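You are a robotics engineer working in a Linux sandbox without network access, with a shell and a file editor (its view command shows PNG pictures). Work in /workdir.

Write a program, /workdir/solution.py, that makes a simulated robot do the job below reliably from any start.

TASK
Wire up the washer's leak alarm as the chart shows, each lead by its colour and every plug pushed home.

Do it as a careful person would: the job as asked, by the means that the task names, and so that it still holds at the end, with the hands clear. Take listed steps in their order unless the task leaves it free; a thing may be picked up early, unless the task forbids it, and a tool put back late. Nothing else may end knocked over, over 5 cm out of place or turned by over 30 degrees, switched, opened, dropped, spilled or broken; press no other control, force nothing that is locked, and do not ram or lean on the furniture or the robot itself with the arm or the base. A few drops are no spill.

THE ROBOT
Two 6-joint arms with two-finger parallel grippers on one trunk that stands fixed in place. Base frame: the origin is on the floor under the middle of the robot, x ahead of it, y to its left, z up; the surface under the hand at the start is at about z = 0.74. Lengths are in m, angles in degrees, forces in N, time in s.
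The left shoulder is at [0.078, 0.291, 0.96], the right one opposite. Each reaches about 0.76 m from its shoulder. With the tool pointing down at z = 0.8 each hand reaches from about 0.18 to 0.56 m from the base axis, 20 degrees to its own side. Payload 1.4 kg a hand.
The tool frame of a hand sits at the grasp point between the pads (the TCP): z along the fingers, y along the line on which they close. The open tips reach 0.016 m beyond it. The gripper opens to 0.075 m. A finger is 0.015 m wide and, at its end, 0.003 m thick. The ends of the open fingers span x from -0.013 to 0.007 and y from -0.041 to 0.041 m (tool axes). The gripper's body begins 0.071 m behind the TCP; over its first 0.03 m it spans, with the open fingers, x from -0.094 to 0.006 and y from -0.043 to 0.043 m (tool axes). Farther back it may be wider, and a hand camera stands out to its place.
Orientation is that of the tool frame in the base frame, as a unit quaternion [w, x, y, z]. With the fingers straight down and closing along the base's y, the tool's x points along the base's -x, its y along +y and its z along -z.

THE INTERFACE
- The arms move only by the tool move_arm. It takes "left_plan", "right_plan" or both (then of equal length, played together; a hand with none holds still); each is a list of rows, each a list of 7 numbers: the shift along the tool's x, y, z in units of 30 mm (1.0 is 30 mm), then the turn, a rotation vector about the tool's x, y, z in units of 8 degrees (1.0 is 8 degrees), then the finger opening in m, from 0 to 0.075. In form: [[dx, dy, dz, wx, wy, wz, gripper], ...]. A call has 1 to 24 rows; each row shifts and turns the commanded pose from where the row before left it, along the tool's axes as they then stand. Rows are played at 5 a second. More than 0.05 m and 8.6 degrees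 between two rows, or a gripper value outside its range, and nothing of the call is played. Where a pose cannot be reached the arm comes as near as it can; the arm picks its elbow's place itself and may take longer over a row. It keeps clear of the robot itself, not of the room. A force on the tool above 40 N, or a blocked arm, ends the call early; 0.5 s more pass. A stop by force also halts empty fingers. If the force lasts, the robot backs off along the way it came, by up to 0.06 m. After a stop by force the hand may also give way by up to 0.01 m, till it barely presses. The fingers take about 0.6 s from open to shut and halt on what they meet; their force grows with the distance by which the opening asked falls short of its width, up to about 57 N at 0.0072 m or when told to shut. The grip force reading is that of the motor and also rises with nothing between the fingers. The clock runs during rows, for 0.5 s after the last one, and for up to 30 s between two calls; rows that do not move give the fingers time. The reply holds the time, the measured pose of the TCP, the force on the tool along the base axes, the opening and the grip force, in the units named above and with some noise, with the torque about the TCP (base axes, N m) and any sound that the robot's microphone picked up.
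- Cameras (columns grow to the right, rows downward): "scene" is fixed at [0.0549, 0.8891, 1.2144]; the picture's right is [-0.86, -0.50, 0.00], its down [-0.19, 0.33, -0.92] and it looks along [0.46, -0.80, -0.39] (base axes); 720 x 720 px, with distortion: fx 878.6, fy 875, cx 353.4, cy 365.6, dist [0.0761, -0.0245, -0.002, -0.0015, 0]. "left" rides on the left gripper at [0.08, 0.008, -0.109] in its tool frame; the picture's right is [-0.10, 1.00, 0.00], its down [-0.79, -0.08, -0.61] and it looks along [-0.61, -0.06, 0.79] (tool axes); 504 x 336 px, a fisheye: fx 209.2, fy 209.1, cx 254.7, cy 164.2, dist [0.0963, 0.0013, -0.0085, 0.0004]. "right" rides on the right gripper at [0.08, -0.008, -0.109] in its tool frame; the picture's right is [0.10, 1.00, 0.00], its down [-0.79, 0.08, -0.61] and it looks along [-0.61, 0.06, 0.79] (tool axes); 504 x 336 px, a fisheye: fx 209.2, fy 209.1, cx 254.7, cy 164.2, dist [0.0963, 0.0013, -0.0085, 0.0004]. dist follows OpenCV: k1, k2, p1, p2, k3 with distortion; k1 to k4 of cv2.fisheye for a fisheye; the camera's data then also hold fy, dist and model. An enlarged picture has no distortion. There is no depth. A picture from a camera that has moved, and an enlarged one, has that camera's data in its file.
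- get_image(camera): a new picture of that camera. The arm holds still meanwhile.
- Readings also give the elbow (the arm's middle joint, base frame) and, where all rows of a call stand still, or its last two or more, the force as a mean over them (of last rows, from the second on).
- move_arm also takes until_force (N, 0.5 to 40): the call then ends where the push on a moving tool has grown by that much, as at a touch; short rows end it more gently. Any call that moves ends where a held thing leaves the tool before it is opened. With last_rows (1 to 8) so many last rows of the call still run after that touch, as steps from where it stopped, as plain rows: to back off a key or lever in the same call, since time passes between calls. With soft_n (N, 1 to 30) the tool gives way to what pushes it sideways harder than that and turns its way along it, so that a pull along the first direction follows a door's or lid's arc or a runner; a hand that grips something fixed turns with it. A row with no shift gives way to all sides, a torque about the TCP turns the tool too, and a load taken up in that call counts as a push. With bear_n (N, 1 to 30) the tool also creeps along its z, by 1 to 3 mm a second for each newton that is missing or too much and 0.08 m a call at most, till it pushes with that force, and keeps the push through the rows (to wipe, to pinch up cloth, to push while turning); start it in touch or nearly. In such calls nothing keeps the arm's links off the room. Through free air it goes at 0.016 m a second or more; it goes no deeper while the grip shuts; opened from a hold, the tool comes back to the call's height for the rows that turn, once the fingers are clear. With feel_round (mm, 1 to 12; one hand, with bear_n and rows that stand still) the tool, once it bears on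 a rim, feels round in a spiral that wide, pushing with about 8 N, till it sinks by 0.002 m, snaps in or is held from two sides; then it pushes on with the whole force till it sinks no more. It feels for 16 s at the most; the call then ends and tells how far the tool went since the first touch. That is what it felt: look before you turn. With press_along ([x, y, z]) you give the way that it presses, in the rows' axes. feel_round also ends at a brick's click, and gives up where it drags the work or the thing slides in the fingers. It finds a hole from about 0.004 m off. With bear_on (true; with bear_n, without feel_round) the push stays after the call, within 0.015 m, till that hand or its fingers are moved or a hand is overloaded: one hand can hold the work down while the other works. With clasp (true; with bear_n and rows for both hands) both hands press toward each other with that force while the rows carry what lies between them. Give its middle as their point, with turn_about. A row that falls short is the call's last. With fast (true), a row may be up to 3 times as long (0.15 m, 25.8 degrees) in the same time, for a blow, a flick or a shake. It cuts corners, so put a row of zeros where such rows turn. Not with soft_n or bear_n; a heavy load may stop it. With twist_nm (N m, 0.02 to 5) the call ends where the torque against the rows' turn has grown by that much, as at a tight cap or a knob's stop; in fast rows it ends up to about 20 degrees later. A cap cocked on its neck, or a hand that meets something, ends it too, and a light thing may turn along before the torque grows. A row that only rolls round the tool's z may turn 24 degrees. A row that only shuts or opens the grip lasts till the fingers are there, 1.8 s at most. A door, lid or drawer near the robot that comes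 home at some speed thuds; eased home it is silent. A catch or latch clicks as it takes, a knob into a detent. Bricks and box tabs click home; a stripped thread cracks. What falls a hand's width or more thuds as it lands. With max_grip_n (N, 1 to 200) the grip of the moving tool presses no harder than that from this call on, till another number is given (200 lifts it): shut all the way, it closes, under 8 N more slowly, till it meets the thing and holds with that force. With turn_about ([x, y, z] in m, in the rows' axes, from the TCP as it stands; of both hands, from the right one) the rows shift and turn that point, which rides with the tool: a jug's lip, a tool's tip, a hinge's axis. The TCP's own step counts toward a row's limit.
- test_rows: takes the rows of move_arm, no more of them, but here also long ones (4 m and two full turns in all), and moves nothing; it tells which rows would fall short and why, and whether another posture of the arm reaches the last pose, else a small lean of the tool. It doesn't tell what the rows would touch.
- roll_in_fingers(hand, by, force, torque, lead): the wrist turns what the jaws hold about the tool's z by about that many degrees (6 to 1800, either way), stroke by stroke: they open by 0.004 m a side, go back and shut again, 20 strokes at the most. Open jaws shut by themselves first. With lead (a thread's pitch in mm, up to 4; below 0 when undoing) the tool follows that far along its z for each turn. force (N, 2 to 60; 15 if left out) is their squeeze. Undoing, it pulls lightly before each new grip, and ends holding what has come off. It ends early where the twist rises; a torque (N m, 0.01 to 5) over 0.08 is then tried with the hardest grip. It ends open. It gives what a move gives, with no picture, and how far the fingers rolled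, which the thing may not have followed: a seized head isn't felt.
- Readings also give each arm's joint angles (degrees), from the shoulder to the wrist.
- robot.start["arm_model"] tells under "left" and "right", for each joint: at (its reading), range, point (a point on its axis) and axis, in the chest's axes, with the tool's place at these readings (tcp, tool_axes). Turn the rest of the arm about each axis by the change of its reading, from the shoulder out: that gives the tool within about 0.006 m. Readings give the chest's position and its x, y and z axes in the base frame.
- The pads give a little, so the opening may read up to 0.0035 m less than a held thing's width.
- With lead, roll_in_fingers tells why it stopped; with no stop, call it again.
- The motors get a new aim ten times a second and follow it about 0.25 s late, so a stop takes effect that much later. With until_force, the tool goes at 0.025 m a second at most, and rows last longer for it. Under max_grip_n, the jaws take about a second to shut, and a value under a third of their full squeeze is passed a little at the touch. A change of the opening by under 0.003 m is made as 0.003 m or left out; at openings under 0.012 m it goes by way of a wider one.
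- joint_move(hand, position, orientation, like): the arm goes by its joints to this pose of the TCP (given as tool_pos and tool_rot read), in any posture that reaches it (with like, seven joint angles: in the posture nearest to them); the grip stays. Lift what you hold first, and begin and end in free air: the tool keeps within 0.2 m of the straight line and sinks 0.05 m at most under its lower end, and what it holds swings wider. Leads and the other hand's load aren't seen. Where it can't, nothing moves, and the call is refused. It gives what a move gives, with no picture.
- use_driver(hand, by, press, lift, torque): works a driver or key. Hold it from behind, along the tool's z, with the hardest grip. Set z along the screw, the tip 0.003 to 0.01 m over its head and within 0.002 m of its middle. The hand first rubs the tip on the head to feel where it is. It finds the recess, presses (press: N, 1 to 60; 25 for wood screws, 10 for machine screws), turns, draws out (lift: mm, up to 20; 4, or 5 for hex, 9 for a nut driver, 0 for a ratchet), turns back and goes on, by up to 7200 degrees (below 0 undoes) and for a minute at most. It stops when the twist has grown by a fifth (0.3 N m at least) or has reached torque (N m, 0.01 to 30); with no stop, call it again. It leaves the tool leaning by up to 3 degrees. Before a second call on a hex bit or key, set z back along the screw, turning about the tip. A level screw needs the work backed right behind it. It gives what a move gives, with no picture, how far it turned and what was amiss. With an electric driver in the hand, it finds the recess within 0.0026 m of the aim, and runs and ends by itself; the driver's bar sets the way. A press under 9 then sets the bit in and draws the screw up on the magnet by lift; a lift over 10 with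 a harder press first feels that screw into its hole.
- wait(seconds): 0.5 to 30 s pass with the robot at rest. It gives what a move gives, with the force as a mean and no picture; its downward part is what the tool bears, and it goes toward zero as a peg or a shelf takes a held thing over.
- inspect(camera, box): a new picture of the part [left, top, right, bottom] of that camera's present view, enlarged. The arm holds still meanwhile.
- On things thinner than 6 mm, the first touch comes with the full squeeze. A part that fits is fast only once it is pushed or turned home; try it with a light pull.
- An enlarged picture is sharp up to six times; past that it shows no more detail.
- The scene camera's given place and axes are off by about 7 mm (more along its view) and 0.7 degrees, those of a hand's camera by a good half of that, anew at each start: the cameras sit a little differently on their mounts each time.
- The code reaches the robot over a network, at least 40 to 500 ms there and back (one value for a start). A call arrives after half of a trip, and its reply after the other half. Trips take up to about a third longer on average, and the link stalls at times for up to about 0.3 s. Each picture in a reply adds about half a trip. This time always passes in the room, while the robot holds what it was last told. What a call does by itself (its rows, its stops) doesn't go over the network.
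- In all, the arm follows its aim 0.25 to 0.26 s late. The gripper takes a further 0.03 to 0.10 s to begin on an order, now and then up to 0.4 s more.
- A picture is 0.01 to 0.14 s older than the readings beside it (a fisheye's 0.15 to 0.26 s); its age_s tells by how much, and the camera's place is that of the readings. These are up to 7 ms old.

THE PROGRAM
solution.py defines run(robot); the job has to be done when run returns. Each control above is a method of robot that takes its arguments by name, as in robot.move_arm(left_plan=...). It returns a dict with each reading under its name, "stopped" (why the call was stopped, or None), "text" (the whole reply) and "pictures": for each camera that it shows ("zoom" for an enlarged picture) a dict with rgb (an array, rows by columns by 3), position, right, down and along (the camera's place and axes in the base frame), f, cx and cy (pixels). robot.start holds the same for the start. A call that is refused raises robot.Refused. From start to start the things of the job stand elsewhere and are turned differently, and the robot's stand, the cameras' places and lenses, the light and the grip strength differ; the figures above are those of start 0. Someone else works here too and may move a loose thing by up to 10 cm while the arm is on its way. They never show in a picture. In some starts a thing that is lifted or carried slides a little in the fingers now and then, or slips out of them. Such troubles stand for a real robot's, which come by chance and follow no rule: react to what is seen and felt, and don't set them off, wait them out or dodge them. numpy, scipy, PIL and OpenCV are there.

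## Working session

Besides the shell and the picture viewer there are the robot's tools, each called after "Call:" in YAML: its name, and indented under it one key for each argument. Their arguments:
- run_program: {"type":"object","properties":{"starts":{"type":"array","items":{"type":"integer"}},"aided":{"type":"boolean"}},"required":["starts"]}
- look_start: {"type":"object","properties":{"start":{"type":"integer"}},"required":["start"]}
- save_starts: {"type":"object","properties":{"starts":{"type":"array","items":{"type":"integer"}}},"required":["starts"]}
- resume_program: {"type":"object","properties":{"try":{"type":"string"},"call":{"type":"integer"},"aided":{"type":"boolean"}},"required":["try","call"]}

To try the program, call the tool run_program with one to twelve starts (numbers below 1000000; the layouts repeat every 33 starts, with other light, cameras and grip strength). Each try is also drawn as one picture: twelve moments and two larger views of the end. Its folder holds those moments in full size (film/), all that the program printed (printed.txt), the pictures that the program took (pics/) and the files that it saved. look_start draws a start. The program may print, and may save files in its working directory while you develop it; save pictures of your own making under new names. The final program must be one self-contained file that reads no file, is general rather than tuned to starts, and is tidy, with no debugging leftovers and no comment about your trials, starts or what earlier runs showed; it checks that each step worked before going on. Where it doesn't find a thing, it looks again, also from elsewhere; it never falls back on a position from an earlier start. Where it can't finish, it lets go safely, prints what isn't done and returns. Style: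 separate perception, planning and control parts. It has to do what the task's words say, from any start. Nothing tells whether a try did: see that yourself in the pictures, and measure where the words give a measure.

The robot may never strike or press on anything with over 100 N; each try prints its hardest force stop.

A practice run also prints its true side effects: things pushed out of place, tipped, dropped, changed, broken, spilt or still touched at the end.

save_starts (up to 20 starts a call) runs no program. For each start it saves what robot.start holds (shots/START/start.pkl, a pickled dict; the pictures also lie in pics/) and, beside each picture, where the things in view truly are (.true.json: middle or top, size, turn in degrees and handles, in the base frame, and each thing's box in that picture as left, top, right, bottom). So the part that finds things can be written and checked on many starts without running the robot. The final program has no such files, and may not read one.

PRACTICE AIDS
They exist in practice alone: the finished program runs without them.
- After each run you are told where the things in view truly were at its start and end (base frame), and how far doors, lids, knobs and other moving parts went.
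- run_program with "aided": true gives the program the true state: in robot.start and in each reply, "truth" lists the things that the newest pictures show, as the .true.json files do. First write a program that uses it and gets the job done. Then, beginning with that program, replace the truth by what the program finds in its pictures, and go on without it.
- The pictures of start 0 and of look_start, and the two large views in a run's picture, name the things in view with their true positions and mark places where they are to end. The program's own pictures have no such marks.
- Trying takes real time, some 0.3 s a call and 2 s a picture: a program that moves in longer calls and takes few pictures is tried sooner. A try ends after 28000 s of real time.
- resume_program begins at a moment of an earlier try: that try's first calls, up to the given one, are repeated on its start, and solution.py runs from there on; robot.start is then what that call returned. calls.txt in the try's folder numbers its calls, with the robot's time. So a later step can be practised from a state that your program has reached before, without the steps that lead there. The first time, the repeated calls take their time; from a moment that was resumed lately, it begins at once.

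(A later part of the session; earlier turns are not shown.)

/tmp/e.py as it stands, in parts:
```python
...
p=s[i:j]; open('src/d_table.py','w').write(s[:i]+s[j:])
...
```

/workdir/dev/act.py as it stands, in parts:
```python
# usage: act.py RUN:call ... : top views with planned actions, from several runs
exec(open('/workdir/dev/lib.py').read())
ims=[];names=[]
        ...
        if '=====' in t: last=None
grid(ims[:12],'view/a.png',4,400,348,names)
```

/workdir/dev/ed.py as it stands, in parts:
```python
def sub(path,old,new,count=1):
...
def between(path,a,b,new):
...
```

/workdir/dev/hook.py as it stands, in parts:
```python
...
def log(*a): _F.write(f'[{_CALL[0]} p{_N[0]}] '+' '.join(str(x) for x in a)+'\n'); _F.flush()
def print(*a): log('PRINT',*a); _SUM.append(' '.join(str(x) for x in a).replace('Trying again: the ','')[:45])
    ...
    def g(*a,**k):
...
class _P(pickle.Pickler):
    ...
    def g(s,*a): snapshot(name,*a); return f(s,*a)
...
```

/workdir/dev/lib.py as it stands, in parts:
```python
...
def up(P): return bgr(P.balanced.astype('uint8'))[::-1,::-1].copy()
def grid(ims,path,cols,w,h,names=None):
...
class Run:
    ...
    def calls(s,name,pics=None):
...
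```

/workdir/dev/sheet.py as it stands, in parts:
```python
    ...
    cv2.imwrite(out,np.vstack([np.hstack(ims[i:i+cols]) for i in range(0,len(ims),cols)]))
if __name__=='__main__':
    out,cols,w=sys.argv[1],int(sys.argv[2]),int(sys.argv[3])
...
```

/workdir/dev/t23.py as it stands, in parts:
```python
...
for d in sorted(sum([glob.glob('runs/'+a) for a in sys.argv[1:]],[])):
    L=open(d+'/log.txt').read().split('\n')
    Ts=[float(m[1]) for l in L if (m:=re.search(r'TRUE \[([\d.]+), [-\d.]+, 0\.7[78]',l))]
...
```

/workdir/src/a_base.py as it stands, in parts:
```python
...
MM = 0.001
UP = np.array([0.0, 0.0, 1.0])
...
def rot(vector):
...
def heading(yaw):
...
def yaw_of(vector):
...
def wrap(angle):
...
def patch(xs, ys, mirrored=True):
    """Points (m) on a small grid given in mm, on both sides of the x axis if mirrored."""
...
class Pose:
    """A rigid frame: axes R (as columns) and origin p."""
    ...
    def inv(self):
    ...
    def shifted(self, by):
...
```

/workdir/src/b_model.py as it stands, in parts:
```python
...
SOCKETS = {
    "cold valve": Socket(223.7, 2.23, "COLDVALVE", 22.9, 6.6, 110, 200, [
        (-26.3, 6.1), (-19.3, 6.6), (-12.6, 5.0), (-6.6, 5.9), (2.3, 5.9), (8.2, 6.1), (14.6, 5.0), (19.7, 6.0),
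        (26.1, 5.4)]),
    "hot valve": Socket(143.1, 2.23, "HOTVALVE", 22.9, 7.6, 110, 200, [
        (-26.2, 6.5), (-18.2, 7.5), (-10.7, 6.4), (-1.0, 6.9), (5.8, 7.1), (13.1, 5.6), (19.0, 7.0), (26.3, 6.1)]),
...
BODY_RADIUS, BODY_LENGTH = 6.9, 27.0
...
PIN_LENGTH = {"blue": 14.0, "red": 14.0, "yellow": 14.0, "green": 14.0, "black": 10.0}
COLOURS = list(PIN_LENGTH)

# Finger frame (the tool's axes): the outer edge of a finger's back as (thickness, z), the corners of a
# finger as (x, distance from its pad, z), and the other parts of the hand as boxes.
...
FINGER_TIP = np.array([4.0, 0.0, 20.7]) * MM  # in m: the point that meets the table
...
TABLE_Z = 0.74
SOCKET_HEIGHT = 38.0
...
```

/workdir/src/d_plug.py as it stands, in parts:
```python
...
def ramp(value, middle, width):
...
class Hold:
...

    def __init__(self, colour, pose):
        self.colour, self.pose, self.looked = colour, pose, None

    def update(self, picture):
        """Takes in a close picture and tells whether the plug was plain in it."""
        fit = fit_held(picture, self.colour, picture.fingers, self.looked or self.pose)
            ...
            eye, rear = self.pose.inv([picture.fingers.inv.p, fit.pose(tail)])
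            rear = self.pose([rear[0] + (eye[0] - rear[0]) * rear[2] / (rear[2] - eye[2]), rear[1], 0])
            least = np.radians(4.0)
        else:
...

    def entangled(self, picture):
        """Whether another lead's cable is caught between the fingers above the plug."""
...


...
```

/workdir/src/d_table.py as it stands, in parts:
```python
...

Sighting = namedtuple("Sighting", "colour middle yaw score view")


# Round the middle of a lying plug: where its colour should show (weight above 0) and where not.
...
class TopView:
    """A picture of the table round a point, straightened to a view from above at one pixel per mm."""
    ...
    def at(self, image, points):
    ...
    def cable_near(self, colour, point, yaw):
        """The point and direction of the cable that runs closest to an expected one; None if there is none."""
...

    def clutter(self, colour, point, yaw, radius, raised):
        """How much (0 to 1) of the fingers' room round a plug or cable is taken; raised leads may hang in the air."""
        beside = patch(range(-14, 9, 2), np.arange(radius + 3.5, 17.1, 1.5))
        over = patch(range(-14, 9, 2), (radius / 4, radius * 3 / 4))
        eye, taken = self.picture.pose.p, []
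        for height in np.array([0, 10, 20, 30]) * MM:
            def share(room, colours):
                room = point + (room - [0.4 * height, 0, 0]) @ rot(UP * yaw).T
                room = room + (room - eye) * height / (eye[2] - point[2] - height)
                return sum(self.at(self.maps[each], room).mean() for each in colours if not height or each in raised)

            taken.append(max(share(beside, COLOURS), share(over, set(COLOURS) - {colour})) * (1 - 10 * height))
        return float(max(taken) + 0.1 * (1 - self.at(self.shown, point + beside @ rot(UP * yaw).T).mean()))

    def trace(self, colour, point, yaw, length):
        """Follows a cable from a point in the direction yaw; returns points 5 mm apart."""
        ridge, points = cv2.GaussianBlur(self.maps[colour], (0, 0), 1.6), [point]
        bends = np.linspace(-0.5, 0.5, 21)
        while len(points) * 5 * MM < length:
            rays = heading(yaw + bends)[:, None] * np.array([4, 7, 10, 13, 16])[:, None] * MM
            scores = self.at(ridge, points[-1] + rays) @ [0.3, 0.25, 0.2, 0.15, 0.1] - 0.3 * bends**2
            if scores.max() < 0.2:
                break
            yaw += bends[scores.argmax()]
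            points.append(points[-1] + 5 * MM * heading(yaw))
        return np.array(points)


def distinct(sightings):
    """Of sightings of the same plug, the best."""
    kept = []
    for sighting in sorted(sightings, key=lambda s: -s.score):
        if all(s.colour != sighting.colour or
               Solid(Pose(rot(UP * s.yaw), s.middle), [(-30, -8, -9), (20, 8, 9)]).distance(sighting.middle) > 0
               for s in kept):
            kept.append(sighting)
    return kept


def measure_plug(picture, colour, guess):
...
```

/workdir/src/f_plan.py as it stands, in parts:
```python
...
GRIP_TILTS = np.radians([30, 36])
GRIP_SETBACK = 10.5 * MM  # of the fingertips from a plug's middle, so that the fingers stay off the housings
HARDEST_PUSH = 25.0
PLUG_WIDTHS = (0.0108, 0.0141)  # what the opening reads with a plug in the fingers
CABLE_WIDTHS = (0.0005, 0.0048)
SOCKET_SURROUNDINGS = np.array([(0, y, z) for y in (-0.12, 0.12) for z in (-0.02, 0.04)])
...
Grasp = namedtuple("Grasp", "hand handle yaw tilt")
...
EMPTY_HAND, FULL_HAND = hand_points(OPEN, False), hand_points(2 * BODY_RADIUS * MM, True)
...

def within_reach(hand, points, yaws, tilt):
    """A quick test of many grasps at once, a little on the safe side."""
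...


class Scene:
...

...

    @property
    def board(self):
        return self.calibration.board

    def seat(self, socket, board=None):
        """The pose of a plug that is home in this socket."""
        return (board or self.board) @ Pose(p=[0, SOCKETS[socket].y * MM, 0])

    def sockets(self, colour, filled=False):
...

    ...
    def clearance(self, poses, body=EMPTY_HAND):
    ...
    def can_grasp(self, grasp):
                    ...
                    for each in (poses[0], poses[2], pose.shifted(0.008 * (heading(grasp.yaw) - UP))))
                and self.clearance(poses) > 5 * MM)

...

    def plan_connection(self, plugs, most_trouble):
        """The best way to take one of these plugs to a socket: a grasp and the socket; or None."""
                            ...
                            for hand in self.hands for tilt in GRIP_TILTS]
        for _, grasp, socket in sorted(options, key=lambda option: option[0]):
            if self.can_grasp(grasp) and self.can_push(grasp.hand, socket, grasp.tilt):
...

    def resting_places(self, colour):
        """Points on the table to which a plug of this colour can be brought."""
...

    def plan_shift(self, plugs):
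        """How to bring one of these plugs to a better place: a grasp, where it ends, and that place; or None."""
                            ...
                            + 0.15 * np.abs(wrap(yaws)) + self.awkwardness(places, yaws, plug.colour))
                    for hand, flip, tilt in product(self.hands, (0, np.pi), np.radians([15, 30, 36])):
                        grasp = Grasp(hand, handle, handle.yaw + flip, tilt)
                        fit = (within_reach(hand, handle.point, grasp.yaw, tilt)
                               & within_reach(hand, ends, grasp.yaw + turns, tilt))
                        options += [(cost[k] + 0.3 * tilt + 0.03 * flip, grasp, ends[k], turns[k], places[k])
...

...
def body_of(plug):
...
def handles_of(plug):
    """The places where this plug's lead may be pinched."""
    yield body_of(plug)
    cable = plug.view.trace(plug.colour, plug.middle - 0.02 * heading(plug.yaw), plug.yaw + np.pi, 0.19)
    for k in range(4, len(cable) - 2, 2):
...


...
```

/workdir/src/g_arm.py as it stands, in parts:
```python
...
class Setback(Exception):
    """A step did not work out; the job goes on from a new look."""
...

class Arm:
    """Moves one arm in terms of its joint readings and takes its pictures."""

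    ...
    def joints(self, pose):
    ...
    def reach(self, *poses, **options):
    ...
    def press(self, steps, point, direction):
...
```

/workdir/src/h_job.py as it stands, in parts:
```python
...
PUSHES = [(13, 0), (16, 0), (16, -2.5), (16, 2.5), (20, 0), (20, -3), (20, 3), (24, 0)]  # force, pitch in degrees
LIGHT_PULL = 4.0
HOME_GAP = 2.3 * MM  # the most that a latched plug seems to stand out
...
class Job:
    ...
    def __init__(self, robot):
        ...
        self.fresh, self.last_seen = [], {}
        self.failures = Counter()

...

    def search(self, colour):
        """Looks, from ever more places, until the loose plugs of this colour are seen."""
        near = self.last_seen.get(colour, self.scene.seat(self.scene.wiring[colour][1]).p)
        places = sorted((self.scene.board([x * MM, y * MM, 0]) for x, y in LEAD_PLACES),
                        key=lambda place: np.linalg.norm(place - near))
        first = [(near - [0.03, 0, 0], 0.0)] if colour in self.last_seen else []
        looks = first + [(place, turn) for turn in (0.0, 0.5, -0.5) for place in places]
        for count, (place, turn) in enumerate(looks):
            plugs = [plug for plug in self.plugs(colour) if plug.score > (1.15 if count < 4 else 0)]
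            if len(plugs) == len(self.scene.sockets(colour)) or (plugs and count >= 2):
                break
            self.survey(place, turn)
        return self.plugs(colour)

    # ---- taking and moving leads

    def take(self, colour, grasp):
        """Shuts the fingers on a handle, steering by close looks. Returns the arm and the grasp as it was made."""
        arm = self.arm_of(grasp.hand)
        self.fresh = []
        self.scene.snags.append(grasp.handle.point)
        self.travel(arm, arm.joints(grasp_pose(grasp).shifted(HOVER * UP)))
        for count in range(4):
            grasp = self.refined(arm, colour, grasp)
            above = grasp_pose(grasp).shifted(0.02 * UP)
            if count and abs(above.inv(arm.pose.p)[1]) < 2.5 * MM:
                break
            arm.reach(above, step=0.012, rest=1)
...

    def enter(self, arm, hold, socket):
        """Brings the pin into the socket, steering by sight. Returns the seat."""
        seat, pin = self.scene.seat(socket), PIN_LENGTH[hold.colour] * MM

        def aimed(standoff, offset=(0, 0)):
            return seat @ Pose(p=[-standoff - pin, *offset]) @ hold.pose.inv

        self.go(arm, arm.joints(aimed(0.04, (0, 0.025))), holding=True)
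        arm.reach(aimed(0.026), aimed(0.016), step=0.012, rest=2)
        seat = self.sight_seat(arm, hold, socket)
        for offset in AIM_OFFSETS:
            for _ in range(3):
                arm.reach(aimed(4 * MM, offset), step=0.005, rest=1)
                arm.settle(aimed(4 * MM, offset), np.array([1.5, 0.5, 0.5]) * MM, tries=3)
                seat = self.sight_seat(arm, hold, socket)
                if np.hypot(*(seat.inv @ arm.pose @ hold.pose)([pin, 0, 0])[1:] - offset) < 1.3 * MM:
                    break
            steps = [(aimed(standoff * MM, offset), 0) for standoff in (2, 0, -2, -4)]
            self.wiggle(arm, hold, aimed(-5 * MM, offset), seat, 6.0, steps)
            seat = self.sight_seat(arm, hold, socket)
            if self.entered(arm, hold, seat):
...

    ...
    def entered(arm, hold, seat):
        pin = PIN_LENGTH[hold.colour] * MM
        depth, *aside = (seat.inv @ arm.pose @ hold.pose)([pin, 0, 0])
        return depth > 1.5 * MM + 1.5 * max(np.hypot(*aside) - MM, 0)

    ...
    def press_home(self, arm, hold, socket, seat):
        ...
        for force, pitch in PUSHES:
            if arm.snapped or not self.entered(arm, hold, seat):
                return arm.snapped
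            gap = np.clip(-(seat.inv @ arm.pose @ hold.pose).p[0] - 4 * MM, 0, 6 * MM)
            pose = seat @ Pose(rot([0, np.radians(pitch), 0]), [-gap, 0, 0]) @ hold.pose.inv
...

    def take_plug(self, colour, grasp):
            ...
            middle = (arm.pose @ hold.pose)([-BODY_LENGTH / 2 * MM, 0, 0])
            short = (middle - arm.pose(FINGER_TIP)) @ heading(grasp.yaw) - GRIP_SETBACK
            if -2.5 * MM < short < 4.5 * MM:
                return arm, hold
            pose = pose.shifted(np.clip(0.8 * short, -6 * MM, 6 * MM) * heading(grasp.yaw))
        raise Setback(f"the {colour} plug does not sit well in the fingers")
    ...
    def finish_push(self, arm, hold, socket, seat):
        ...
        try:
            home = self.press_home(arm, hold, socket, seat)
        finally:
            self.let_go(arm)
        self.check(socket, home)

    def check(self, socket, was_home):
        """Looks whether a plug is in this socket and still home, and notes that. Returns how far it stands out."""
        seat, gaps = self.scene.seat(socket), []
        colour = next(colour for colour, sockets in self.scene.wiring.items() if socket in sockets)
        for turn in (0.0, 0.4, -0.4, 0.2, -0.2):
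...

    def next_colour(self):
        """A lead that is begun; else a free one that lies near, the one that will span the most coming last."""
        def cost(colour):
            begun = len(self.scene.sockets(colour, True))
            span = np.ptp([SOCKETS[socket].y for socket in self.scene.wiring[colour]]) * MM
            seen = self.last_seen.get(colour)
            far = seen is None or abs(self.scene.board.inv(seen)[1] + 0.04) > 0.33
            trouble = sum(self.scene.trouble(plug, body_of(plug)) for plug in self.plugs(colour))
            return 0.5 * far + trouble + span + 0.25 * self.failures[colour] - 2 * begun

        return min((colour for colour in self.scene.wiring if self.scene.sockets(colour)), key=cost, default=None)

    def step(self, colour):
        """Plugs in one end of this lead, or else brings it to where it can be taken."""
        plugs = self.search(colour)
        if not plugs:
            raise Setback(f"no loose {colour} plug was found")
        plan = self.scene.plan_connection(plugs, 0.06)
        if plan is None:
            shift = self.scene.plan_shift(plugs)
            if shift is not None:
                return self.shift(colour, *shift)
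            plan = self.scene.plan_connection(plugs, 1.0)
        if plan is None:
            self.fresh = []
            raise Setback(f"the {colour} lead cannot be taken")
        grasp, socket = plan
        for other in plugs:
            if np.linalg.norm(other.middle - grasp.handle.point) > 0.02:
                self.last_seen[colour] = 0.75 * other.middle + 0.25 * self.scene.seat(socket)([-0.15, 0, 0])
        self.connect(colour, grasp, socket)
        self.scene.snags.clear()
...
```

View /workdir/runs/037_start5/film.png

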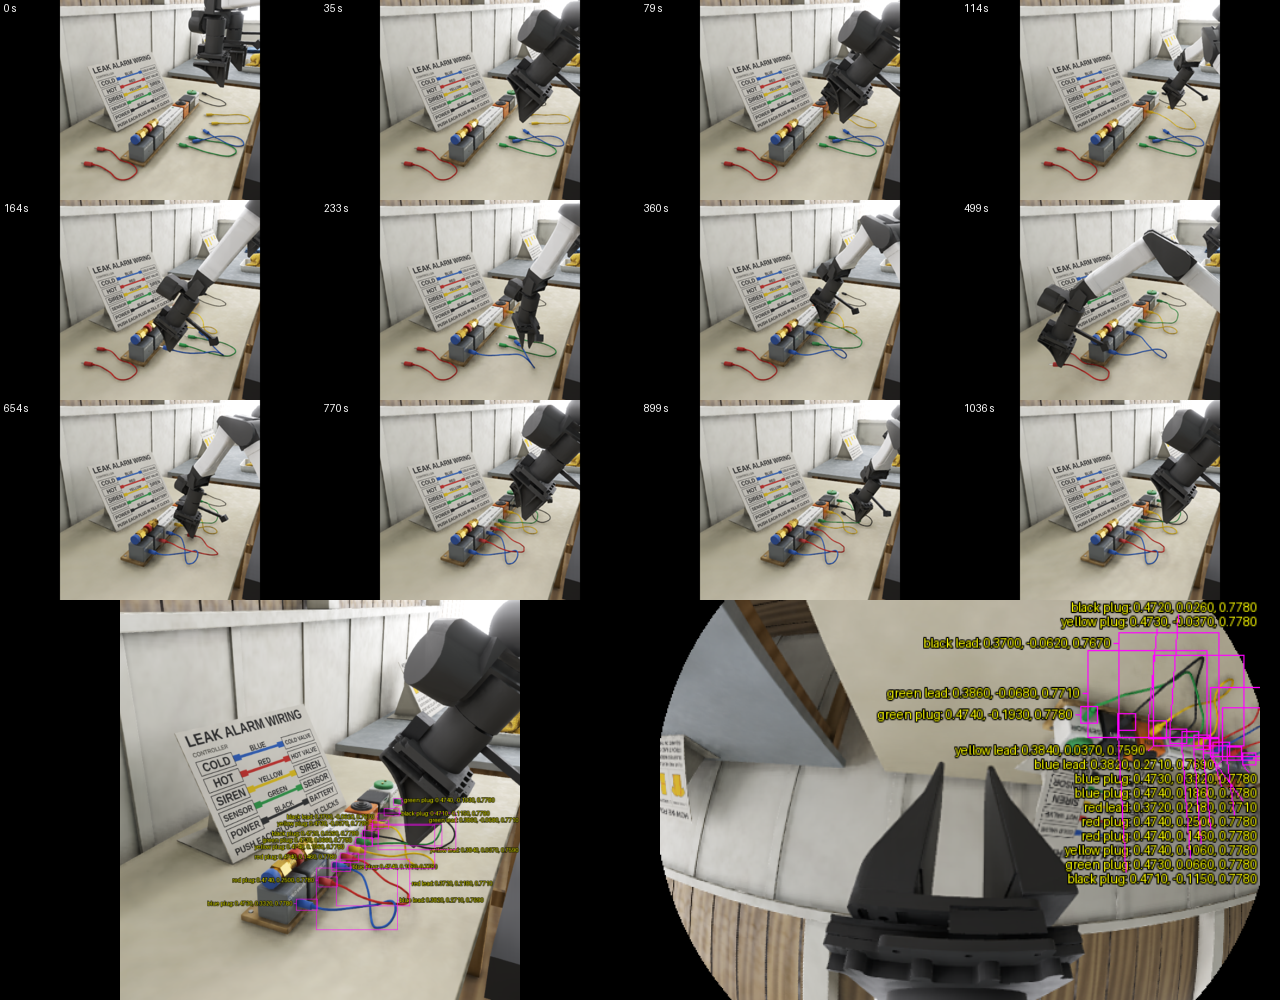

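```bash
cd /workdir; cp -r src dev/src_037; cat > dev/e1.py <<'EOF'
exec(open('/workdir/dev/ed.py').read())
P,T,F,J='src/d_plug.py','src/d_table.py','src/f_plan.py','src/h_job.py'
# ---- hold
sub(P,'''            rear = self.pose([rear[0] + (eye[0] - rear[0]) * rear[2] / (rear[2] - eye[2]), rear[1], 0])
''','''            sight = rear - eye
            rear = self.pose(eye + sight * ((self.TRUST * sight) @ (tail - eye)) / (self.TRUST @ sight**2))
''')
sub(P,'''feigns

''','''feigns
    TRUST = np.array([1.0, 0.0, 9.0])  # in what the grasp tells of the plug's place along, across and upward

''')
sub(P,'''    def entangled(self, picture):''','''    def draw_back(self, eye, by, direction):
        """Moves the plug along the line of sight, which pictures leave open, by this much against a direction."""
        sight = self.pose([-BODY_LENGTH * MM, 0, 0]) - eye
        self.pose = self.pose.shifted(-sight * by / (sight @ direction))

    def entangled(self, picture):''')
# ---- clutter
between(T,'    def clutter(','    def trace(','''    def clutter(self, colour, point, yaw, radius, raised):
        """How much (0 to 1) of the fingers' room round a plug or cable is taken; raised leads may hang in the air."""
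        beside = patch(range(-14, 9, 2), np.arange(radius + 3.5, 17.1, 1.5))
        over = patch(range(-14, 9, 2), (radius / 4, radius * 3 / 4))
        frame, eye = Pose(rot(UP * yaw), point), self.picture.pose.p

        def share(room, height, colours):
            room = frame(room - [0.4 * height, 0, 0])
            room = room + (room - eye) * height / (eye[2] - point[2] - height)
            apart = np.abs(frame.inv(room)[:, 1]) > (BODY_RADIUS + 6 if height else radius + 4.5) * MM
            return sum((self.at(self.maps[each], room) * (apart | (each != colour))).mean() for each in colours)

        taken = [share(room, height, raised if height else COLOURS) * (1 - 10 * height)
                 for room in (beside, over) for height in np.array([0, 10, 20, 30]) * MM]
        return float(max(taken) + 0.1 * (1 - self.at(self.shown, frame(beside)).mean()))

''')
between(T,'    def trace(','def distinct(','''    def trace(self, colour, point, yaw, length):
        """Follows a cable from a point in the direction yaw, also across short gaps; returns points 5 mm apart."""
        ridge, points, blind = cv2.GaussianBlur(self.maps[colour], (0, 0), 1.6), [point], 0
        bends = np.linspace(-0.5, 0.5, 21)
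        while len(points) * 5 * MM < length and blind < 5:
            rays = heading(yaw + bends)[:, None] * np.array([4, 7, 10, 13, 16])[:, None] * MM
            scores = self.at(ridge, points[-1] + rays) @ [0.3, 0.25, 0.2, 0.15, 0.1] - 0.3 * bends**2
            blind = blind + 1 if scores.max() < 0.2 else 0
            yaw += bends[scores.argmax()]
            points.append(points[-1] + 5 * MM * heading(yaw))
        return np.array(points[:len(points) - blind])

    def far_end(self, colour, seat):
        """Where the cable of a plug in this seat is last seen; its other plug should be there. Or None."""
        eye, hanging = self.picture.pose.p, seat([-0.065, 0, -0.004])
        start = eye + (hanging - eye) * (eye[2] - TABLE_Z - BODY_RADIUS * MM) / (eye[2] - hanging[2])
        start = self.cable_near(colour, start, yaw_of(-seat.R[:, 0]))
        cable = self.trace(colour, *start, CABLE_LENGTH - 0.03) if start else []
        if len(cable) < 40:
            return None
        yaw = yaw_of(cable[-1] - cable[-4])
        return Sighting(colour, cable[-1] + 0.02 * heading(yaw), yaw, 0.0, self)


''')
sub('src/b_model.py','COLOURS = list(PIN_LENGTH)\n','COLOURS = list(PIN_LENGTH)\nCABLE_LENGTH = 0.37  # in m\n')
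# ---- planning
sub(F,'GRIP_SETBACK = 10.5 * MM','GRIP_SETBACK = 12.0 * MM')
sub(F,'''HARDEST_PUSH = 25.0
''','''HARDEST_PUSH = 25.0
TRUNK_FRONT = 0.15  # how far ahead of the base the hands have to stay when they are low
''')
sub(F,'''                and self.clearance(poses) > 5 * MM)''','''                and self.clearance(poses) > 5 * MM and pose(EMPTY_HAND)[:, 0].min() > TRUNK_FRONT)''')
between(F,'    def plan_connection(','        for _, grasp, socket in sorted(','''    def crossing(self, plug, plugs, socket):
        """How much a lead's ends would have to cross each other if this plug went first, and to this socket."""
        others = [other for other in self.sockets(plug.colour) if other != socket]
        if not others:
            return 0.0
        mate = next((other for other in plugs if other is not plug), plug)
        own, mate = self.board.inv([plug.middle, mate.middle])[:, 1]
        here, there = SOCKETS[socket].y * MM, SOCKETS[others[0]].y * MM
        return 0.7 * ramp((here - mate) * np.sign(there - here), -0.02, 0.08) + 0.3 * ((mate - own) * (mate - here) < 0)

    def plan_connection(self, plugs, most_trouble):
        """The best way to take one of these plugs to a socket: a grasp and the socket; or None."""
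        options = []
        for plug in plugs:
            handle = body_of(plug)
            trouble = self.trouble(plug, handle)
            for socket in self.sockets(plug.colour) if trouble <= most_trouble and plug.score else ():
                place = self.seat(socket).p
                cost = 3 * trouble + self.crossing(plug, plugs, socket) + np.linalg.norm(place - plug.middle)
                options += [(cost + 2 * (tilt - GRIP_TILTS[0]) + abs(place[1] - hand.chain.shoulder[1]),
                             Grasp(hand, handle, plug.yaw, tilt), socket)
                            for hand in self.hands for tilt in GRIP_TILTS]
''')
sub(F,'''                    for hand, flip, tilt in product(self.hands, (0, np.pi), np.radians([15, 30, 36])):
                        grasp = Grasp(hand, handle, handle.yaw + flip, tilt)
                        fit = (within_reach(hand, handle.point, grasp.yaw, tilt)
''','''                    possible = (ends[:, 0] > 0.3) & self.slack(plug.colour, ends, handle.behind)
                    for hand, flip, tilt in product(self.hands, (0, np.pi), np.radians([15, 30, 36])):
                        grasp = Grasp(hand, handle, handle.yaw + flip, tilt)
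                        fit = (possible & within_reach(hand, handle.point, grasp.yaw, tilt)
''')
between(F,'    def resting_places(','    def plan_shift(','''    def slack(self, colour, points, behind=0.0):
        """Whether a lead's other end, if plugged in, lets a handle go to these points without a tug."""
        distances = [np.linalg.norm(points - self.seat(socket)([-0.05, 0, 0]), axis=1)
                     for socket in self.sockets(colour, True)]
        return np.max([np.zeros(len(points))] + distances, 0) < max(CABLE_LENGTH - behind - 0.1, 0.01)

    def resting_places(self, colour):
        """Points on the table to which a plug of this colour can be brought."""
        places = self.board(np.array([(x, y, -SOCKET_HEIGHT + BODY_RADIUS) for x in range(-220, 121, 20)
                                      for y in range(-500, 461, 20) if x < -75 or not -430 < y < 350]) * MM)
        return places[(places[:, 0] > 0.31) & self.slack(colour, places)]

''')
sub(F,'''    yield body_of(plug)
''','''    if plug.score:
        yield body_of(plug)
''')
sub(T,'''Sighting = namedtuple("Sighting", "colour middle yaw score view")

''','''# A score of 0 marks a plug that is not seen itself, but is expected at the end of its cable.
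Sighting = namedtuple("Sighting", "colour middle yaw score view")
''')
# ---- job
sub(J,'''    def enter(self, arm, hold, socket):
        """Brings the pin into the socket, steering by sight. Returns the seat."""
        seat, pin = self.scene.seat(socket), PIN_LENGTH[hold.colour] * MM

        def aimed(standoff, offset=(0, 0)):
            return seat @ Pose(p=[-standoff - pin, *offset]) @ hold.pose.inv

        self.go(arm, arm.joints(aimed(0.04, (0, 0.025))), holding=True)
        arm.reach(aimed(0.026), aimed(0.016), step=0.012, rest=2)
        seat = self.sight_seat(arm, hold, socket)
        for offset in AIM_OFFSETS:
            for _ in range(3):
                arm.reach(aimed(4 * MM, offset), step=0.005, rest=1)
                arm.settle(aimed(4 * MM, offset), np.array([1.5, 0.5, 0.5]) * MM, tries=3)
                seat = self.sight_seat(arm, hold, socket)
                if np.hypot(*(seat.inv @ arm.pose @ hold.pose)([pin, 0, 0])[1:] - offset) < 1.3 * MM:
                    break
            steps = [(aimed(standoff * MM, offset), 0) for standoff in (2, 0, -2, -4)]
            self.wiggle(arm, hold, aimed(-5 * MM, offset), seat, 6.0, steps)
''','''    def feel_face(self, arm, hold, socket, seat):
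        """Touches the pin lightly to the housing beside the socket, to learn how far it stands out of the fingers."""
        beside = (6 * MM * np.sign(arm.chain.shoulder[1]), 0)
        arm.reach(aiming(seat, hold, 9 * MM, beside), step=0.005)
        steps = [(aiming(seat, hold, standoff * MM, beside), 0) for standoff in (6, 3, 0, -2)]
        steps += [(aiming(seat, hold, -4 * MM, beside), TOUCH * share) for share in (0.3, 0.7, 1, 1)]
        with suppress(Stopped):
            arm.press(steps, hold.tip, seat.R[:, 0])
        seat = self.sight_seat(arm, hold, socket)
        hold.draw_back(arm.hand.fingers.inv.p, (seat.inv @ arm.pose)(hold.tip)[0], arm.pose.R.T @ seat.R[:, 0])
        arm.reach(arm.pose.shifted(-5 * MM * seat.R[:, 0]), step=0.005, free=False)
        if setback_of(arm.pose, hold) < 2 * MM:
            raise Setback(f"the {hold.colour} plug sits too deep in the fingers")
        return seat

    def enter(self, arm, hold, socket):
        """Brings the pin into the socket, steering by sight. Returns the seat."""
        seat = self.scene.seat(socket)
        self.go(arm, arm.joints(aiming(seat, hold, 0.04, (0, 0.025))), holding=True)
        arm.reach(aiming(seat, hold, 0.026), aiming(seat, hold, 0.018), step=0.012, rest=2)
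        seat = self.feel_face(arm, hold, socket, self.sight_seat(arm, hold, socket))
        for offset in AIM_OFFSETS:
            for _ in range(3):
                arm.reach(aiming(seat, hold, 4 * MM, offset), step=0.005, rest=1)
                arm.settle(aiming(seat, hold, 4 * MM, offset), np.array([1.5, 0.5, 0.5]) * MM, tries=3)
                seat = self.sight_seat(arm, hold, socket)
                if np.hypot(*(seat.inv @ arm.pose)(hold.tip)[1:] - offset) < 1.3 * MM:
                    break
            steps = [(aiming(seat, hold, standoff * MM, offset), 0) for standoff in (2, 0, -2, -4)]
            self.wiggle(arm, hold, aiming(seat, hold, -5 * MM, offset), seat, 6.0, steps)
''')
sub(J,'''        pin = PIN_LENGTH[hold.colour] * MM
        depth, *aside = (seat.inv @ arm.pose @ hold.pose)([pin, 0, 0])
        return depth > 1.5 * MM + 1.5 * max(np.hypot(*aside) - MM, 0)''','''        depth, *aside = (seat.inv @ arm.pose)(hold.tip)
        return depth > 1.8 * MM + max(np.hypot(*aside) - 1.5 * MM, 0)''')
sub(P,'''    def update(self, picture):
        """Takes in a close''','''    @property
    def tip(self):
        return self.pose([PIN_LENGTH[self.colour] * MM, 0, 0])

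    def update(self, picture):
        """Takes in a close''')
sub(F,'''def within_reach(''','''def setback_of(fingers, hold):
    """How far the fingertips are behind the middle of a held plug."""
    return -(hold.pose.inv(FINGER_TIP)[0] + BODY_LENGTH / 2 * MM)


def aiming(seat, hold, standoff, offset=(0, 0)):
    """The fingers' pose that puts a held plug's tip this far in front of a socket, and so much to its left and up."""
    return seat @ Pose(p=[-standoff - PIN_LENGTH[hold.colour] * MM, *offset]) @ hold.pose.inv


def within_reach(''')
sub(F,'def setback_of(fingers, hold)','def setback_of(hold)'); sub(J,'setback_of(arm.pose, hold)','setback_of(hold)')
sub(J,'LIGHT_PULL = 4.0','TOUCH, LIGHT_PULL = 2.5, 4.0')
sub(J,'''            short = (middle - arm.pose(FINGER_TIP)) @ heading(grasp.yaw) - GRIP_SETBACK
            if -2.5 * MM < short < 4.5 * MM:
                return arm, hold
            pose = pose.shifted(np.clip(0.8 * short, -6 * MM, 6 * MM) * heading(grasp.yaw))''','''            if 6.5 * MM < setback_of(hold) < 16 * MM:
                return arm, hold
            pose = pose.shifted(np.clip(0.8 * (setback_of(hold) - GRIP_SETBACK), -6 * MM, 6 * MM) * heading(grasp.yaw))''')
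sub(J,'''            if arm.snapped or not self.entered(arm, hold, seat):
                return arm.snapped
''','''            if arm.snapped:
                return True
            if not self.entered(arm, hold, seat):
                raise Missed(f"the {hold.colour} plug came out of the {socket} socket")
''')
sub(J,'''        try:
            home = self.press_home(arm, hold, socket, seat)
        finally:
            self.let_go(arm)
        self.check(socket, home)''','''        try:
            home = self.press_home(arm, hold, socket, seat)
        except Missed:
            del self.scene.plugged[socket]
            raise
        except Setback:
            home = False
        self.let_go(arm)
        self.check(socket, home)''')
sub('src/g_arm.py','''class Arm:''','''class Missed(Setback):
    """A held plug is not in its socket."""


class Arm:''')
between(J,'    def search(','    # ---- taking and moving','''    def search(self, colour):
        """Looks, from ever more places, until the loose plugs of this colour are seen or their place can be told."""
        near = self.last_seen.get(colour, self.scene.seat(self.scene.wiring[colour][1]).p)
        places = sorted((self.scene.board([x * MM, y * MM, 0]) for x, y in LEAD_PLACES),
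                        key=lambda place: np.linalg.norm(place - near))
        first = [(near - [0.03, 0, 0], 0.0)] if colour in self.last_seen else []
        looks = first + [(place, turn) for turn in (0.0, 0.5, -0.5) for place in places]
        for count, (place, turn) in enumerate(looks):
            plugs = [plug for plug in self.plugs(colour) if plug.score > (1.15 if count < 4 else 0)]
            if len(plugs) == len(self.scene.sockets(colour)) or (plugs and count >= 2):
                break
            if count == 4 and (ends := self.cable_ends(colour)):
                return ends
            self.survey(place, turn)
        return self.plugs(colour)

    def cable_ends(self, colour):
        """Follows the cable of a half plugged lead to where its loose plug should be."""
        for socket in self.scene.sockets(colour, True):
            seat = self.scene.seat(socket)
            self.survey(seat([-0.13, 0, 0]))
            end = self.scene.views[0].far_end(colour, seat)
            if end is not None:
                return [end]
        return []

''')
between(J,'    def next_colour(','        grasp, socket = plan','''    def next_colour(self):
        """A lead that is begun; else a free one that lies near and will not hang over other loose plugs."""
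        def cost(colour):
            begun = len(self.scene.sockets(colour, True))
            ys = np.array([SOCKETS[socket].y for socket in self.scene.wiring[colour]]) * MM
            seen = self.last_seen.get(colour)
            far = seen is None or abs(self.scene.board.inv(seen)[1] + 0.04) > 0.33
            trouble = sum(self.scene.trouble(plug, body_of(plug)) for plug in self.plugs(colour))
            covered = sum(np.abs(ys - self.scene.board.inv(plug.middle)[1]).min() < 0.025
                          for other in self.scene.wiring if other != colour for plug in self.plugs(other))
            return 0.5 * far + trouble + np.ptp(ys) + 0.1 * covered + 0.4 * self.failures[colour] - begun

        return min((colour for colour in self.scene.wiring if self.scene.sockets(colour)), key=cost, default=None)

    def step(self, colour):
        """Plugs in one end of this lead, or else brings it to where it can be taken."""
        plugs = self.search(colour)
        if not plugs:
            raise Setback(f"no loose {colour} plug was found")
        plan = self.scene.plan_connection(plugs, 0.06 + 0.05 * self.shifts[colour])
        if plan is None:
            shift = self.scene.plan_shift(plugs) or self.scene.plan_shift(self.cable_ends(colour))
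            if shift is not None:
                self.shifts[colour] += 1
                return self.shift(colour, *shift)
            plan = self.scene.plan_connection(plugs, 1.0)
        if plan is None:
            self.fresh = []
            raise Setback(f"the {colour} lead cannot be taken")
        self.shifts[colour] = 0
''')
sub(J,'self.failures = Counter()','self.failures, self.shifts = Counter(), Counter()')
EOF
python dev/e1.py && dev/build.sh dev/hook.py; cat > dev/replay.py <<'EOF'
# offline replay of planning at logged steps.  usage: replay.py RUN...
exec(open('/workdir/dev/lib.py').read())
G=globals()
def load_state(path):
    class U(pickle.Unpickler):
        def persistent_load(s,i): return G[i[1:]] if i[0]=='C' else None
    return U(open(path,'rb')).load()
def situations(run):
    R=Run(run); views=[(R.meta[n][1],a) for n,a,_ in R.calls('__init__') if a[3]>.1]
    acts=[(int(m[1]),m[2]) for l in open(R.dir+'/log.txt') if (m:=re.match(r'\[(\d+) p\d+\]\s+((?:connect|shift) =====.*|PRINT.*cannot be taken)',l))]
    steps=sorted(int(re.search(r'state(\d+)',f)[1]) for f in glob.glob(R.dir+'/state*step.pkl'))
    for c,t in acts:
        s=max(k for k in steps if k<=c); J,(colour,)=load_state(f'{R.dir}/state{s}step.pkl')
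        first=s if s!=steps[0] else 0
        J.scene.views=[TopView(*a[1:]) for k,a in views if first<=k<=c][::-1]
        J.fresh=distinct([p for v in J.scene.views for col in COLOURS for p in v.plugs(col)])
        yield c,t,J,colour
def g_(g): return f'{g.hand.side[0]} {g.handle.point[:2].round(2)} y{np.degrees(wrap(g.yaw)):.0f} t{np.degrees(g.tilt):.0f} b{g.handle.behind:.2f}'
if __name__=='__main__' and sys.argv[0].endswith('replay.py'):
  for run in sys.argv[1:]:
    for c,t,J,colour in situations(run.replace('_','_start')):
        plugs=J.plugs(colour); S=J.scene
        plan=S.plan_connection(plugs,.06)
        if plan: new=f'CON {g_(plan[0])} {plan[1]} x{S.crossing([p for p in plugs if p.middle is plan[0].handle.point][0],plugs,plan[1]):.1f}'
        else:
            sh=S.plan_shift(plugs); new='NONE' if sh is None else f'SHIFT {g_(sh[0])} > {sh[2][:2].round(2)}'
        print(run,c,t[:5],colour[:3],' '.join(f'{S.trouble(p._replace(),body_of(p)):.2f}' for p in plugs),new)
EOF
time python dev/replay.py 037_8 037_9 037_4 037_7
```

```text
2161 solution.py
037_8 24 conne yel 0.00 0.00 CON l [0.46 0.12] y-20 t30 b0.00 controller siren x0.0
037_8 64 conne yel 0.00 CON l [0.43 0.03] y-28 t30 b0.00 siren x0.0
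037_8 127 conne bla 0.00 0.00 CON r [ 0.48 -0.18] y16 t30 b0.00 controller power x0.0
037_8 169 shift bla 0.00 CON r [ 0.5  -0.26] y-28 t30 b0.00 controller power x0.0
037_8 185 shift bla 0.09 SHIFT l [ 0.41 -0.04] y20 t15 b0.05 > [ 0.45 -0.1 ]
037_8 205 shift bla 0.00 CON l [ 0.45 -0.12] y-12 t30 b0.00 controller power x0.0
037_8 226 shift bla 0.00 CON l [ 0.38 -0.18] y-48 t30 b0.00 controller power x0.0
037_8 248 shift bla 0.00 CON l [ 0.42 -0.14] y-16 t30 b0.00 controller power x0.0
037_8 265 shift bla 0.00 CON l [ 0.44 -0.11] y-20 t30 b0.00 controller power x0.0
037_8 285 shift bla 0.00 CON l [ 0.4  -0.15] y-28 t30 b0.00 controller power x0.0
037_8 307 conne bla 0.00 CON l [ 0.35 -0.08] y-68 t30 b0.00 controller power x0.0
037_8 341 conne blu 0.00 0.17 CON l [0.36 0.24] y20 t30 b0.00 cold valve x0.0
037_8 371 shift blu 0.18 SHIFT l [0.39 0.13] y-32 t15 b0.00 > [0.42 0.2 ]
037_8 386 shift blu 0.12 SHIFT l [0.43 0.18] y-12 t15 b0.00 > [0.44 0.32]
037_8 402 shift blu 0.15 SHIFT l [0.45 0.32] y40 t30 b0.00 > [0.44 0.38]
037_8 419 shift blu 0.20 SHIFT l [0.44 0.38] y60 t30 b0.00 > [0.44 0.44]
037_8 434 shift blu 0.12 SHIFT l [0.44 0.37] y56 t30 b0.00 > [0.44 0.42]
037_8 450 shift blu 0.12 SHIFT l [0.43 0.37] y68 t15 b0.00 > [0.44 0.42]
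037_8 465 shift blu 0.16 SHIFT l [0.44 0.37] y60 t30 b0.00 > [0.44 0.42]
037_8 481 shift blu 0.17 SHIFT l [0.36 0.28] y-78 t15 b0.05 > [0.4  0.34]
037_8 497 shift blu 0.20 SHIFT l [0.46 0.41] y8 t30 b0.00 > [0.44 0.46]
037_8 512 shift blu 0.10 SHIFT l [0.44 0.45] y36 t30 b0.00 > [0.44 0.5 ]
037_8 527 shift blu 0.21 SHIFT l [0.44 0.4 ] y12 t15 b0.00 > [0.44 0.44]
037_8 542 shift blu 0.18 SHIFT l [0.44 0.43] y28 t30 b0.00 > [0.44 0.48]
037_8 557 shift blu 0.22 SHIFT l [0.44 0.47] y44 t15 b0.00 > [0.44 0.42]
037_8 572 shift blu 0.22 SHIFT l [0.44 0.42] y16 t15 b0.00 > [0.44 0.46]
037_9 24 conne red 0.00 0.00 CON l [0.49 0.4 ] y-20 t30 b0.00 controller hot x0.0
037_9 67 shift red 0.00 SHIFT l [0.48 0.46] y21 t30 b0.04 > [0.45 0.39]
037_9 82 shift red 0.01 CON l [0.46 0.4 ] y12 t30 b0.00 controller hot x0.0
037_9 97 shift red 0.00 CON l [0.45 0.35] y12 t30 b0.00 controller hot x0.0
037_9 112 conne red 0.00 CON l [0.45 0.41] y20 t30 b0.00 controller hot x0.0
037_9 140 conne yel 0.00 0.00 CON l [0.48 0.13] y8 t30 b0.00 controller siren x0.0
037_9 169 conne yel 0.00 CON l [0.48 0.03] y0 t30 b0.00 siren x0.0
037_9 202 shift blu 0.06 0.33 SHIFT l [0.41 0.31] y12 t15 b0.00 > [0.46 0.37]
037_9 219 conne blu 0.00 0.41 CON l [0.46 0.36] y12 t30 b0.00 cold valve x0.0
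037_9 258 conne blu 0.00 CON l [0.43 0.19] y-28 t30 b0.00 controller cold x0.0
037_9 287 conne gre 0.01 0.22 CON r [0.49 0.07] y0 t30 b0.00 sensor x0.0
037_9 332 shift gre 0.13 SHIFT l [0.43 0.17] y-4 t15 b0.04 > [0.46 0.05]
037_9 351 shift gre 0.16 SHIFT l [0.42 0.06] y-72 t15 b0.04 > [ 0.46 -0.05]
037_9 372 shift gre 0.01 SHIFT l [ 0.45 -0.02] y-76 t15 b0.00 > [ 0.42 -0.07]
037_9 389 shift gre 0.02 SHIFT l [ 0.45 -0.03] y-84 t15 b0.00 > [ 0.4  -0.05]
037_9 406 shift gre 0.01 SHIFT l [ 0.45 -0.03] y-88 t15 b0.00 > [ 0.4  -0.05]
037_9 429 shift gre 0.00 SHIFT l [ 0.41 -0.04] y-84 t15 b0.00 > [ 0.46 -0.03]
037_9 446 shift gre 0.17 SHIFT l [ 0.46 -0.  ] y-60 t15 b0.00 > [ 0.44 -0.05]
037_9 463 shift gre 0.20 SHIFT l [0.42 0.04] y-81 t15 b0.04 > [ 0.46 -0.03]
037_9 481 shift gre 0.03 SHIFT l [ 0.42 -0.07] y-77 t15 b0.06 > [ 0.46 -0.05]
037_9 499 shift gre 0.04 CON r [ 0.46 -0.05] y-20 t30 b0.00 sensor x0.0
037_9 516 shift gre 0.01 CON r [ 0.46 -0.09] y-36 t30 b0.00 sensor x0.0
037_9 532 shift gre 0.00 CON r [ 0.44 -0.14] y-48 t30 b0.00 sensor x0.0
037_9 551 shift gre 0.00 CON r [ 0.46 -0.09] y-20 t30 b0.00 sensor x0.0
037_9 568 shift gre 0.07 SHIFT r [ 0.36 -0.09] y-4 t15 b0.04 > [ 0.46 -0.09]
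037_4 24 conne blu 0.09 0.00 CON l [0.47 0.07] y-4 t30 b0.00 cold valve x0.3
037_4 59 shift blu 0.19 SHIFT l [0.47 0.16] y-24 t30 b0.00 > [0.45 0.25]
037_4 72 shift blu 0.16 SHIFT l [0.45 0.18] y-26 t30 b0.04 > [0.45 0.25]
037_4 89 conne blu 0.00 CON l [0.45 0.25] y4 t30 b0.00 cold valve x0.0
037_4 131 conne yel 0.00 0.00 CON l [0.39 0.06] y-24 t30 b0.00 controller siren x0.0
037_4 167 shift yel 0.00 CON r [ 0.36 -0.03] y-56 t30 b0.00 siren x0.0
037_4 183 shift yel 0.00 CON r [ 0.4  -0.01] y-24 t30 b0.00 siren x0.0
037_4 202 conne yel 0.00 CON r [ 0.46 -0.  ] y0 t30 b0.00 siren x0.0
037_4 340 shift yel 0.05 SHIFT l [ 0.47 -0.01] y4 t15 b0.05 > [ 0.45 -0.05]
037_4 357 shift yel 0.00 CON r [ 0.45 -0.03] y32 t30 b0.00 siren x0.0
037_4 375 conne yel 0.00 CON r [ 0.45 -0.09] y8 t30 b0.00 siren x0.0
037_4 456 conne gre 0.00 0.22 CON l [0.45 0.14] y-40 t30 b0.00 controller sensor x0.7
037_4 507 PRINT gre 0.09 NONE
037_4 517 PRINT gre 0.09 NONE
037_4 527 PRINT gre 0.08 NONE
037_4 537 PRINT gre 0.08 NONE
037_4 547 PRINT gre 0.07 NONE
037_4 557 PRINT gre 0.09 NONE
037_4 567 PRINT gre 0.08 NONE
037_4 577 PRINT gre 0.07 NONE
037_4 587 PRINT gre 0.07 NONE
037_4 597 PRINT red  NONE
037_4 606 shift red 0.00 0.00 SHIFT l [0.61 0.55] y25 t36 b0.19 > [0.55 0.47]
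037_4 620 conne bla 0.00 0.00 CON r [ 0.49 -0.27] y8 t30 b0.00 controller power x0.0
037_4 678 conne bla 0.00 CON r [ 0.5  -0.35] y-40 t30 b0.00 controller power x0.0
037_7 23 conne yel 0.00 0.00 CON l [0.38 0.  ] y16 t30 b0.00 controller siren x0.0
037_7 88 conne yel 0.00 0.00 CON l [ 0.42 -0.08] y-52 t30 b0.00 controller siren x0.0
037_7 123 shift yel 0.14 SHIFT l [0.44 0.17] y-20 t15 b0.06 > [0.45 0.09]
037_7 139 conne yel 0.00 CON l [0.42 0.07] y-76 t30 b0.00 siren x0.0
037_7 203 conne blu 0.00 0.00 CON l [0.43 0.2 ] y-4 t30 b0.00 controller cold x0.0
037_7 233 conne blu 0.00 CON l [0.45 0.31] y8 t30 b0.00 cold valve x0.0
037_7 290 shift gre 0.14 0.15 SHIFT l [0.41 0.13] y8 t15 b0.04 > [0.43 0.17]
037_7 306 conne gre 0.00 0.12 CON l [0.43 0.18] y12 t30 b0.00 controller sensor x0.0
037_7 344 shift gre 0.14 SHIFT l [0.42 0.04] y3 t15 b0.04 > [ 0.45 -0.03]
037_7 359 conne gre 0.00 CON r [ 0.45 -0.04] y-20 t30 b0.00 sensor x0.0
037_7 409 shift red 0.00 0.00 SHIFT l [0.58 0.51] y-24 t36 b0.14 > [0.5  0.52]
037_7 429 conne red 0.00 0.00 CON l [0.48 0.53] y8 t30 b0.00 controller hot x0.3
037_7 489 conne red 0.00 0.00 CON l [0.5  0.31] y-8 t36 b0.00 controller hot x0.0
037_7 539 conne red 0.00 0.00 CON l [0.49 0.32] y0 t30 b0.00 controller hot x0.0
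037_7 579 conne red 0.00 0.00 CON l [0.49 0.32] y0 t30 b0.00 controller hot x0.0
037_7 640 shift red 0.00 SHIFT l [0.45 0.36] y51 t30 b0.07 > [0.43 0.42]
037_7 656 shift red 0.07 SHIFT l [0.45 0.4 ] y60 t30 b0.00 > [0.45 0.34]
037_7 674 shift red 0.13 SHIFT l [0.4  0.35] y4 t15 b0.07 > [0.41 0.4 ]
037_7 694 shift red 0.48 SHIFT l [0.34 0.36] y-16 t15 b0.05 > [0.41 0.4 ]
037_7 714 shift red 0.26 SHIFT l [0.36 0.38] y-38 t15 b0.05 > [0.43 0.42]
037_7 730 shift red 0.17 SHIFT l [0.36 0.39] y-43 t15 b0.05 > [0.41 0.42]
037_7 746 shift red 0.49 SHIFT l [0.35 0.38] y-23 t15 b0.06 > [0.41 0.42]
037_7 762 shift red 0.10 SHIFT l [0.36 0.4 ] y-18 t15 b0.04 > [0.45 0.42]
037_7 779 conne red 0.00 CON l [0.43 0.42] y12 t30 b0.00 controller hot x0.0
037_7 857 shift red 0.27 SHIFT l [0.41 0.22] y33 t15 b0.06 > [0.45 0.18]
037_7 879 shift red 0.06 CON l [0.43 0.25] y16 t30 b0.00 controller hot x0.0
real	0m58.948s
user	0m53.658s
sys	0m2.873s
```

```bash
cd /workdir; cat > dev/t24.py <<'EOF'
import sys; sys.argv[0]='x'
exec(open('/workdir/dev/replay.py').read())
ims=[];names=[]
for run,calls in (('037_start8',(402,419,557,341)),('037_start7',(674,694,714,746)),('037_start9',(446,463,202,287))):
  for c,t,J,colour in situations(run):
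    if c not in calls: continue
    p=max(J.plugs(colour),key=lambda p:J.scene.trouble(p,body_of(p))); V=p.view
    u=((p.middle[:2]-V.origin)/MM); crop=lambda im:cv2.resize(cv2.getRectSubPix(im.astype('float32'),(90,90),tuple(map(float,u))),None,fx=3,fy=3).swapaxes(0,1)[::-1,::-1]
    m=sum(V.maps[k][...,None]*np.array(col if k!='black' else (255,255,255)) for k,col in COLS.items())
    ims.append(np.hstack([crop(V.rgb[...,::-1]),crop(np.clip(m,0,255))]).astype('uint8')); names.append(f'{run[-1]} {c} {J.scene.trouble(p,body_of(p)):.2f}')
grid(ims,'view/a.png',3,540,270,names)
EOF
python dev/t24.py
```

```text
(no output)
```

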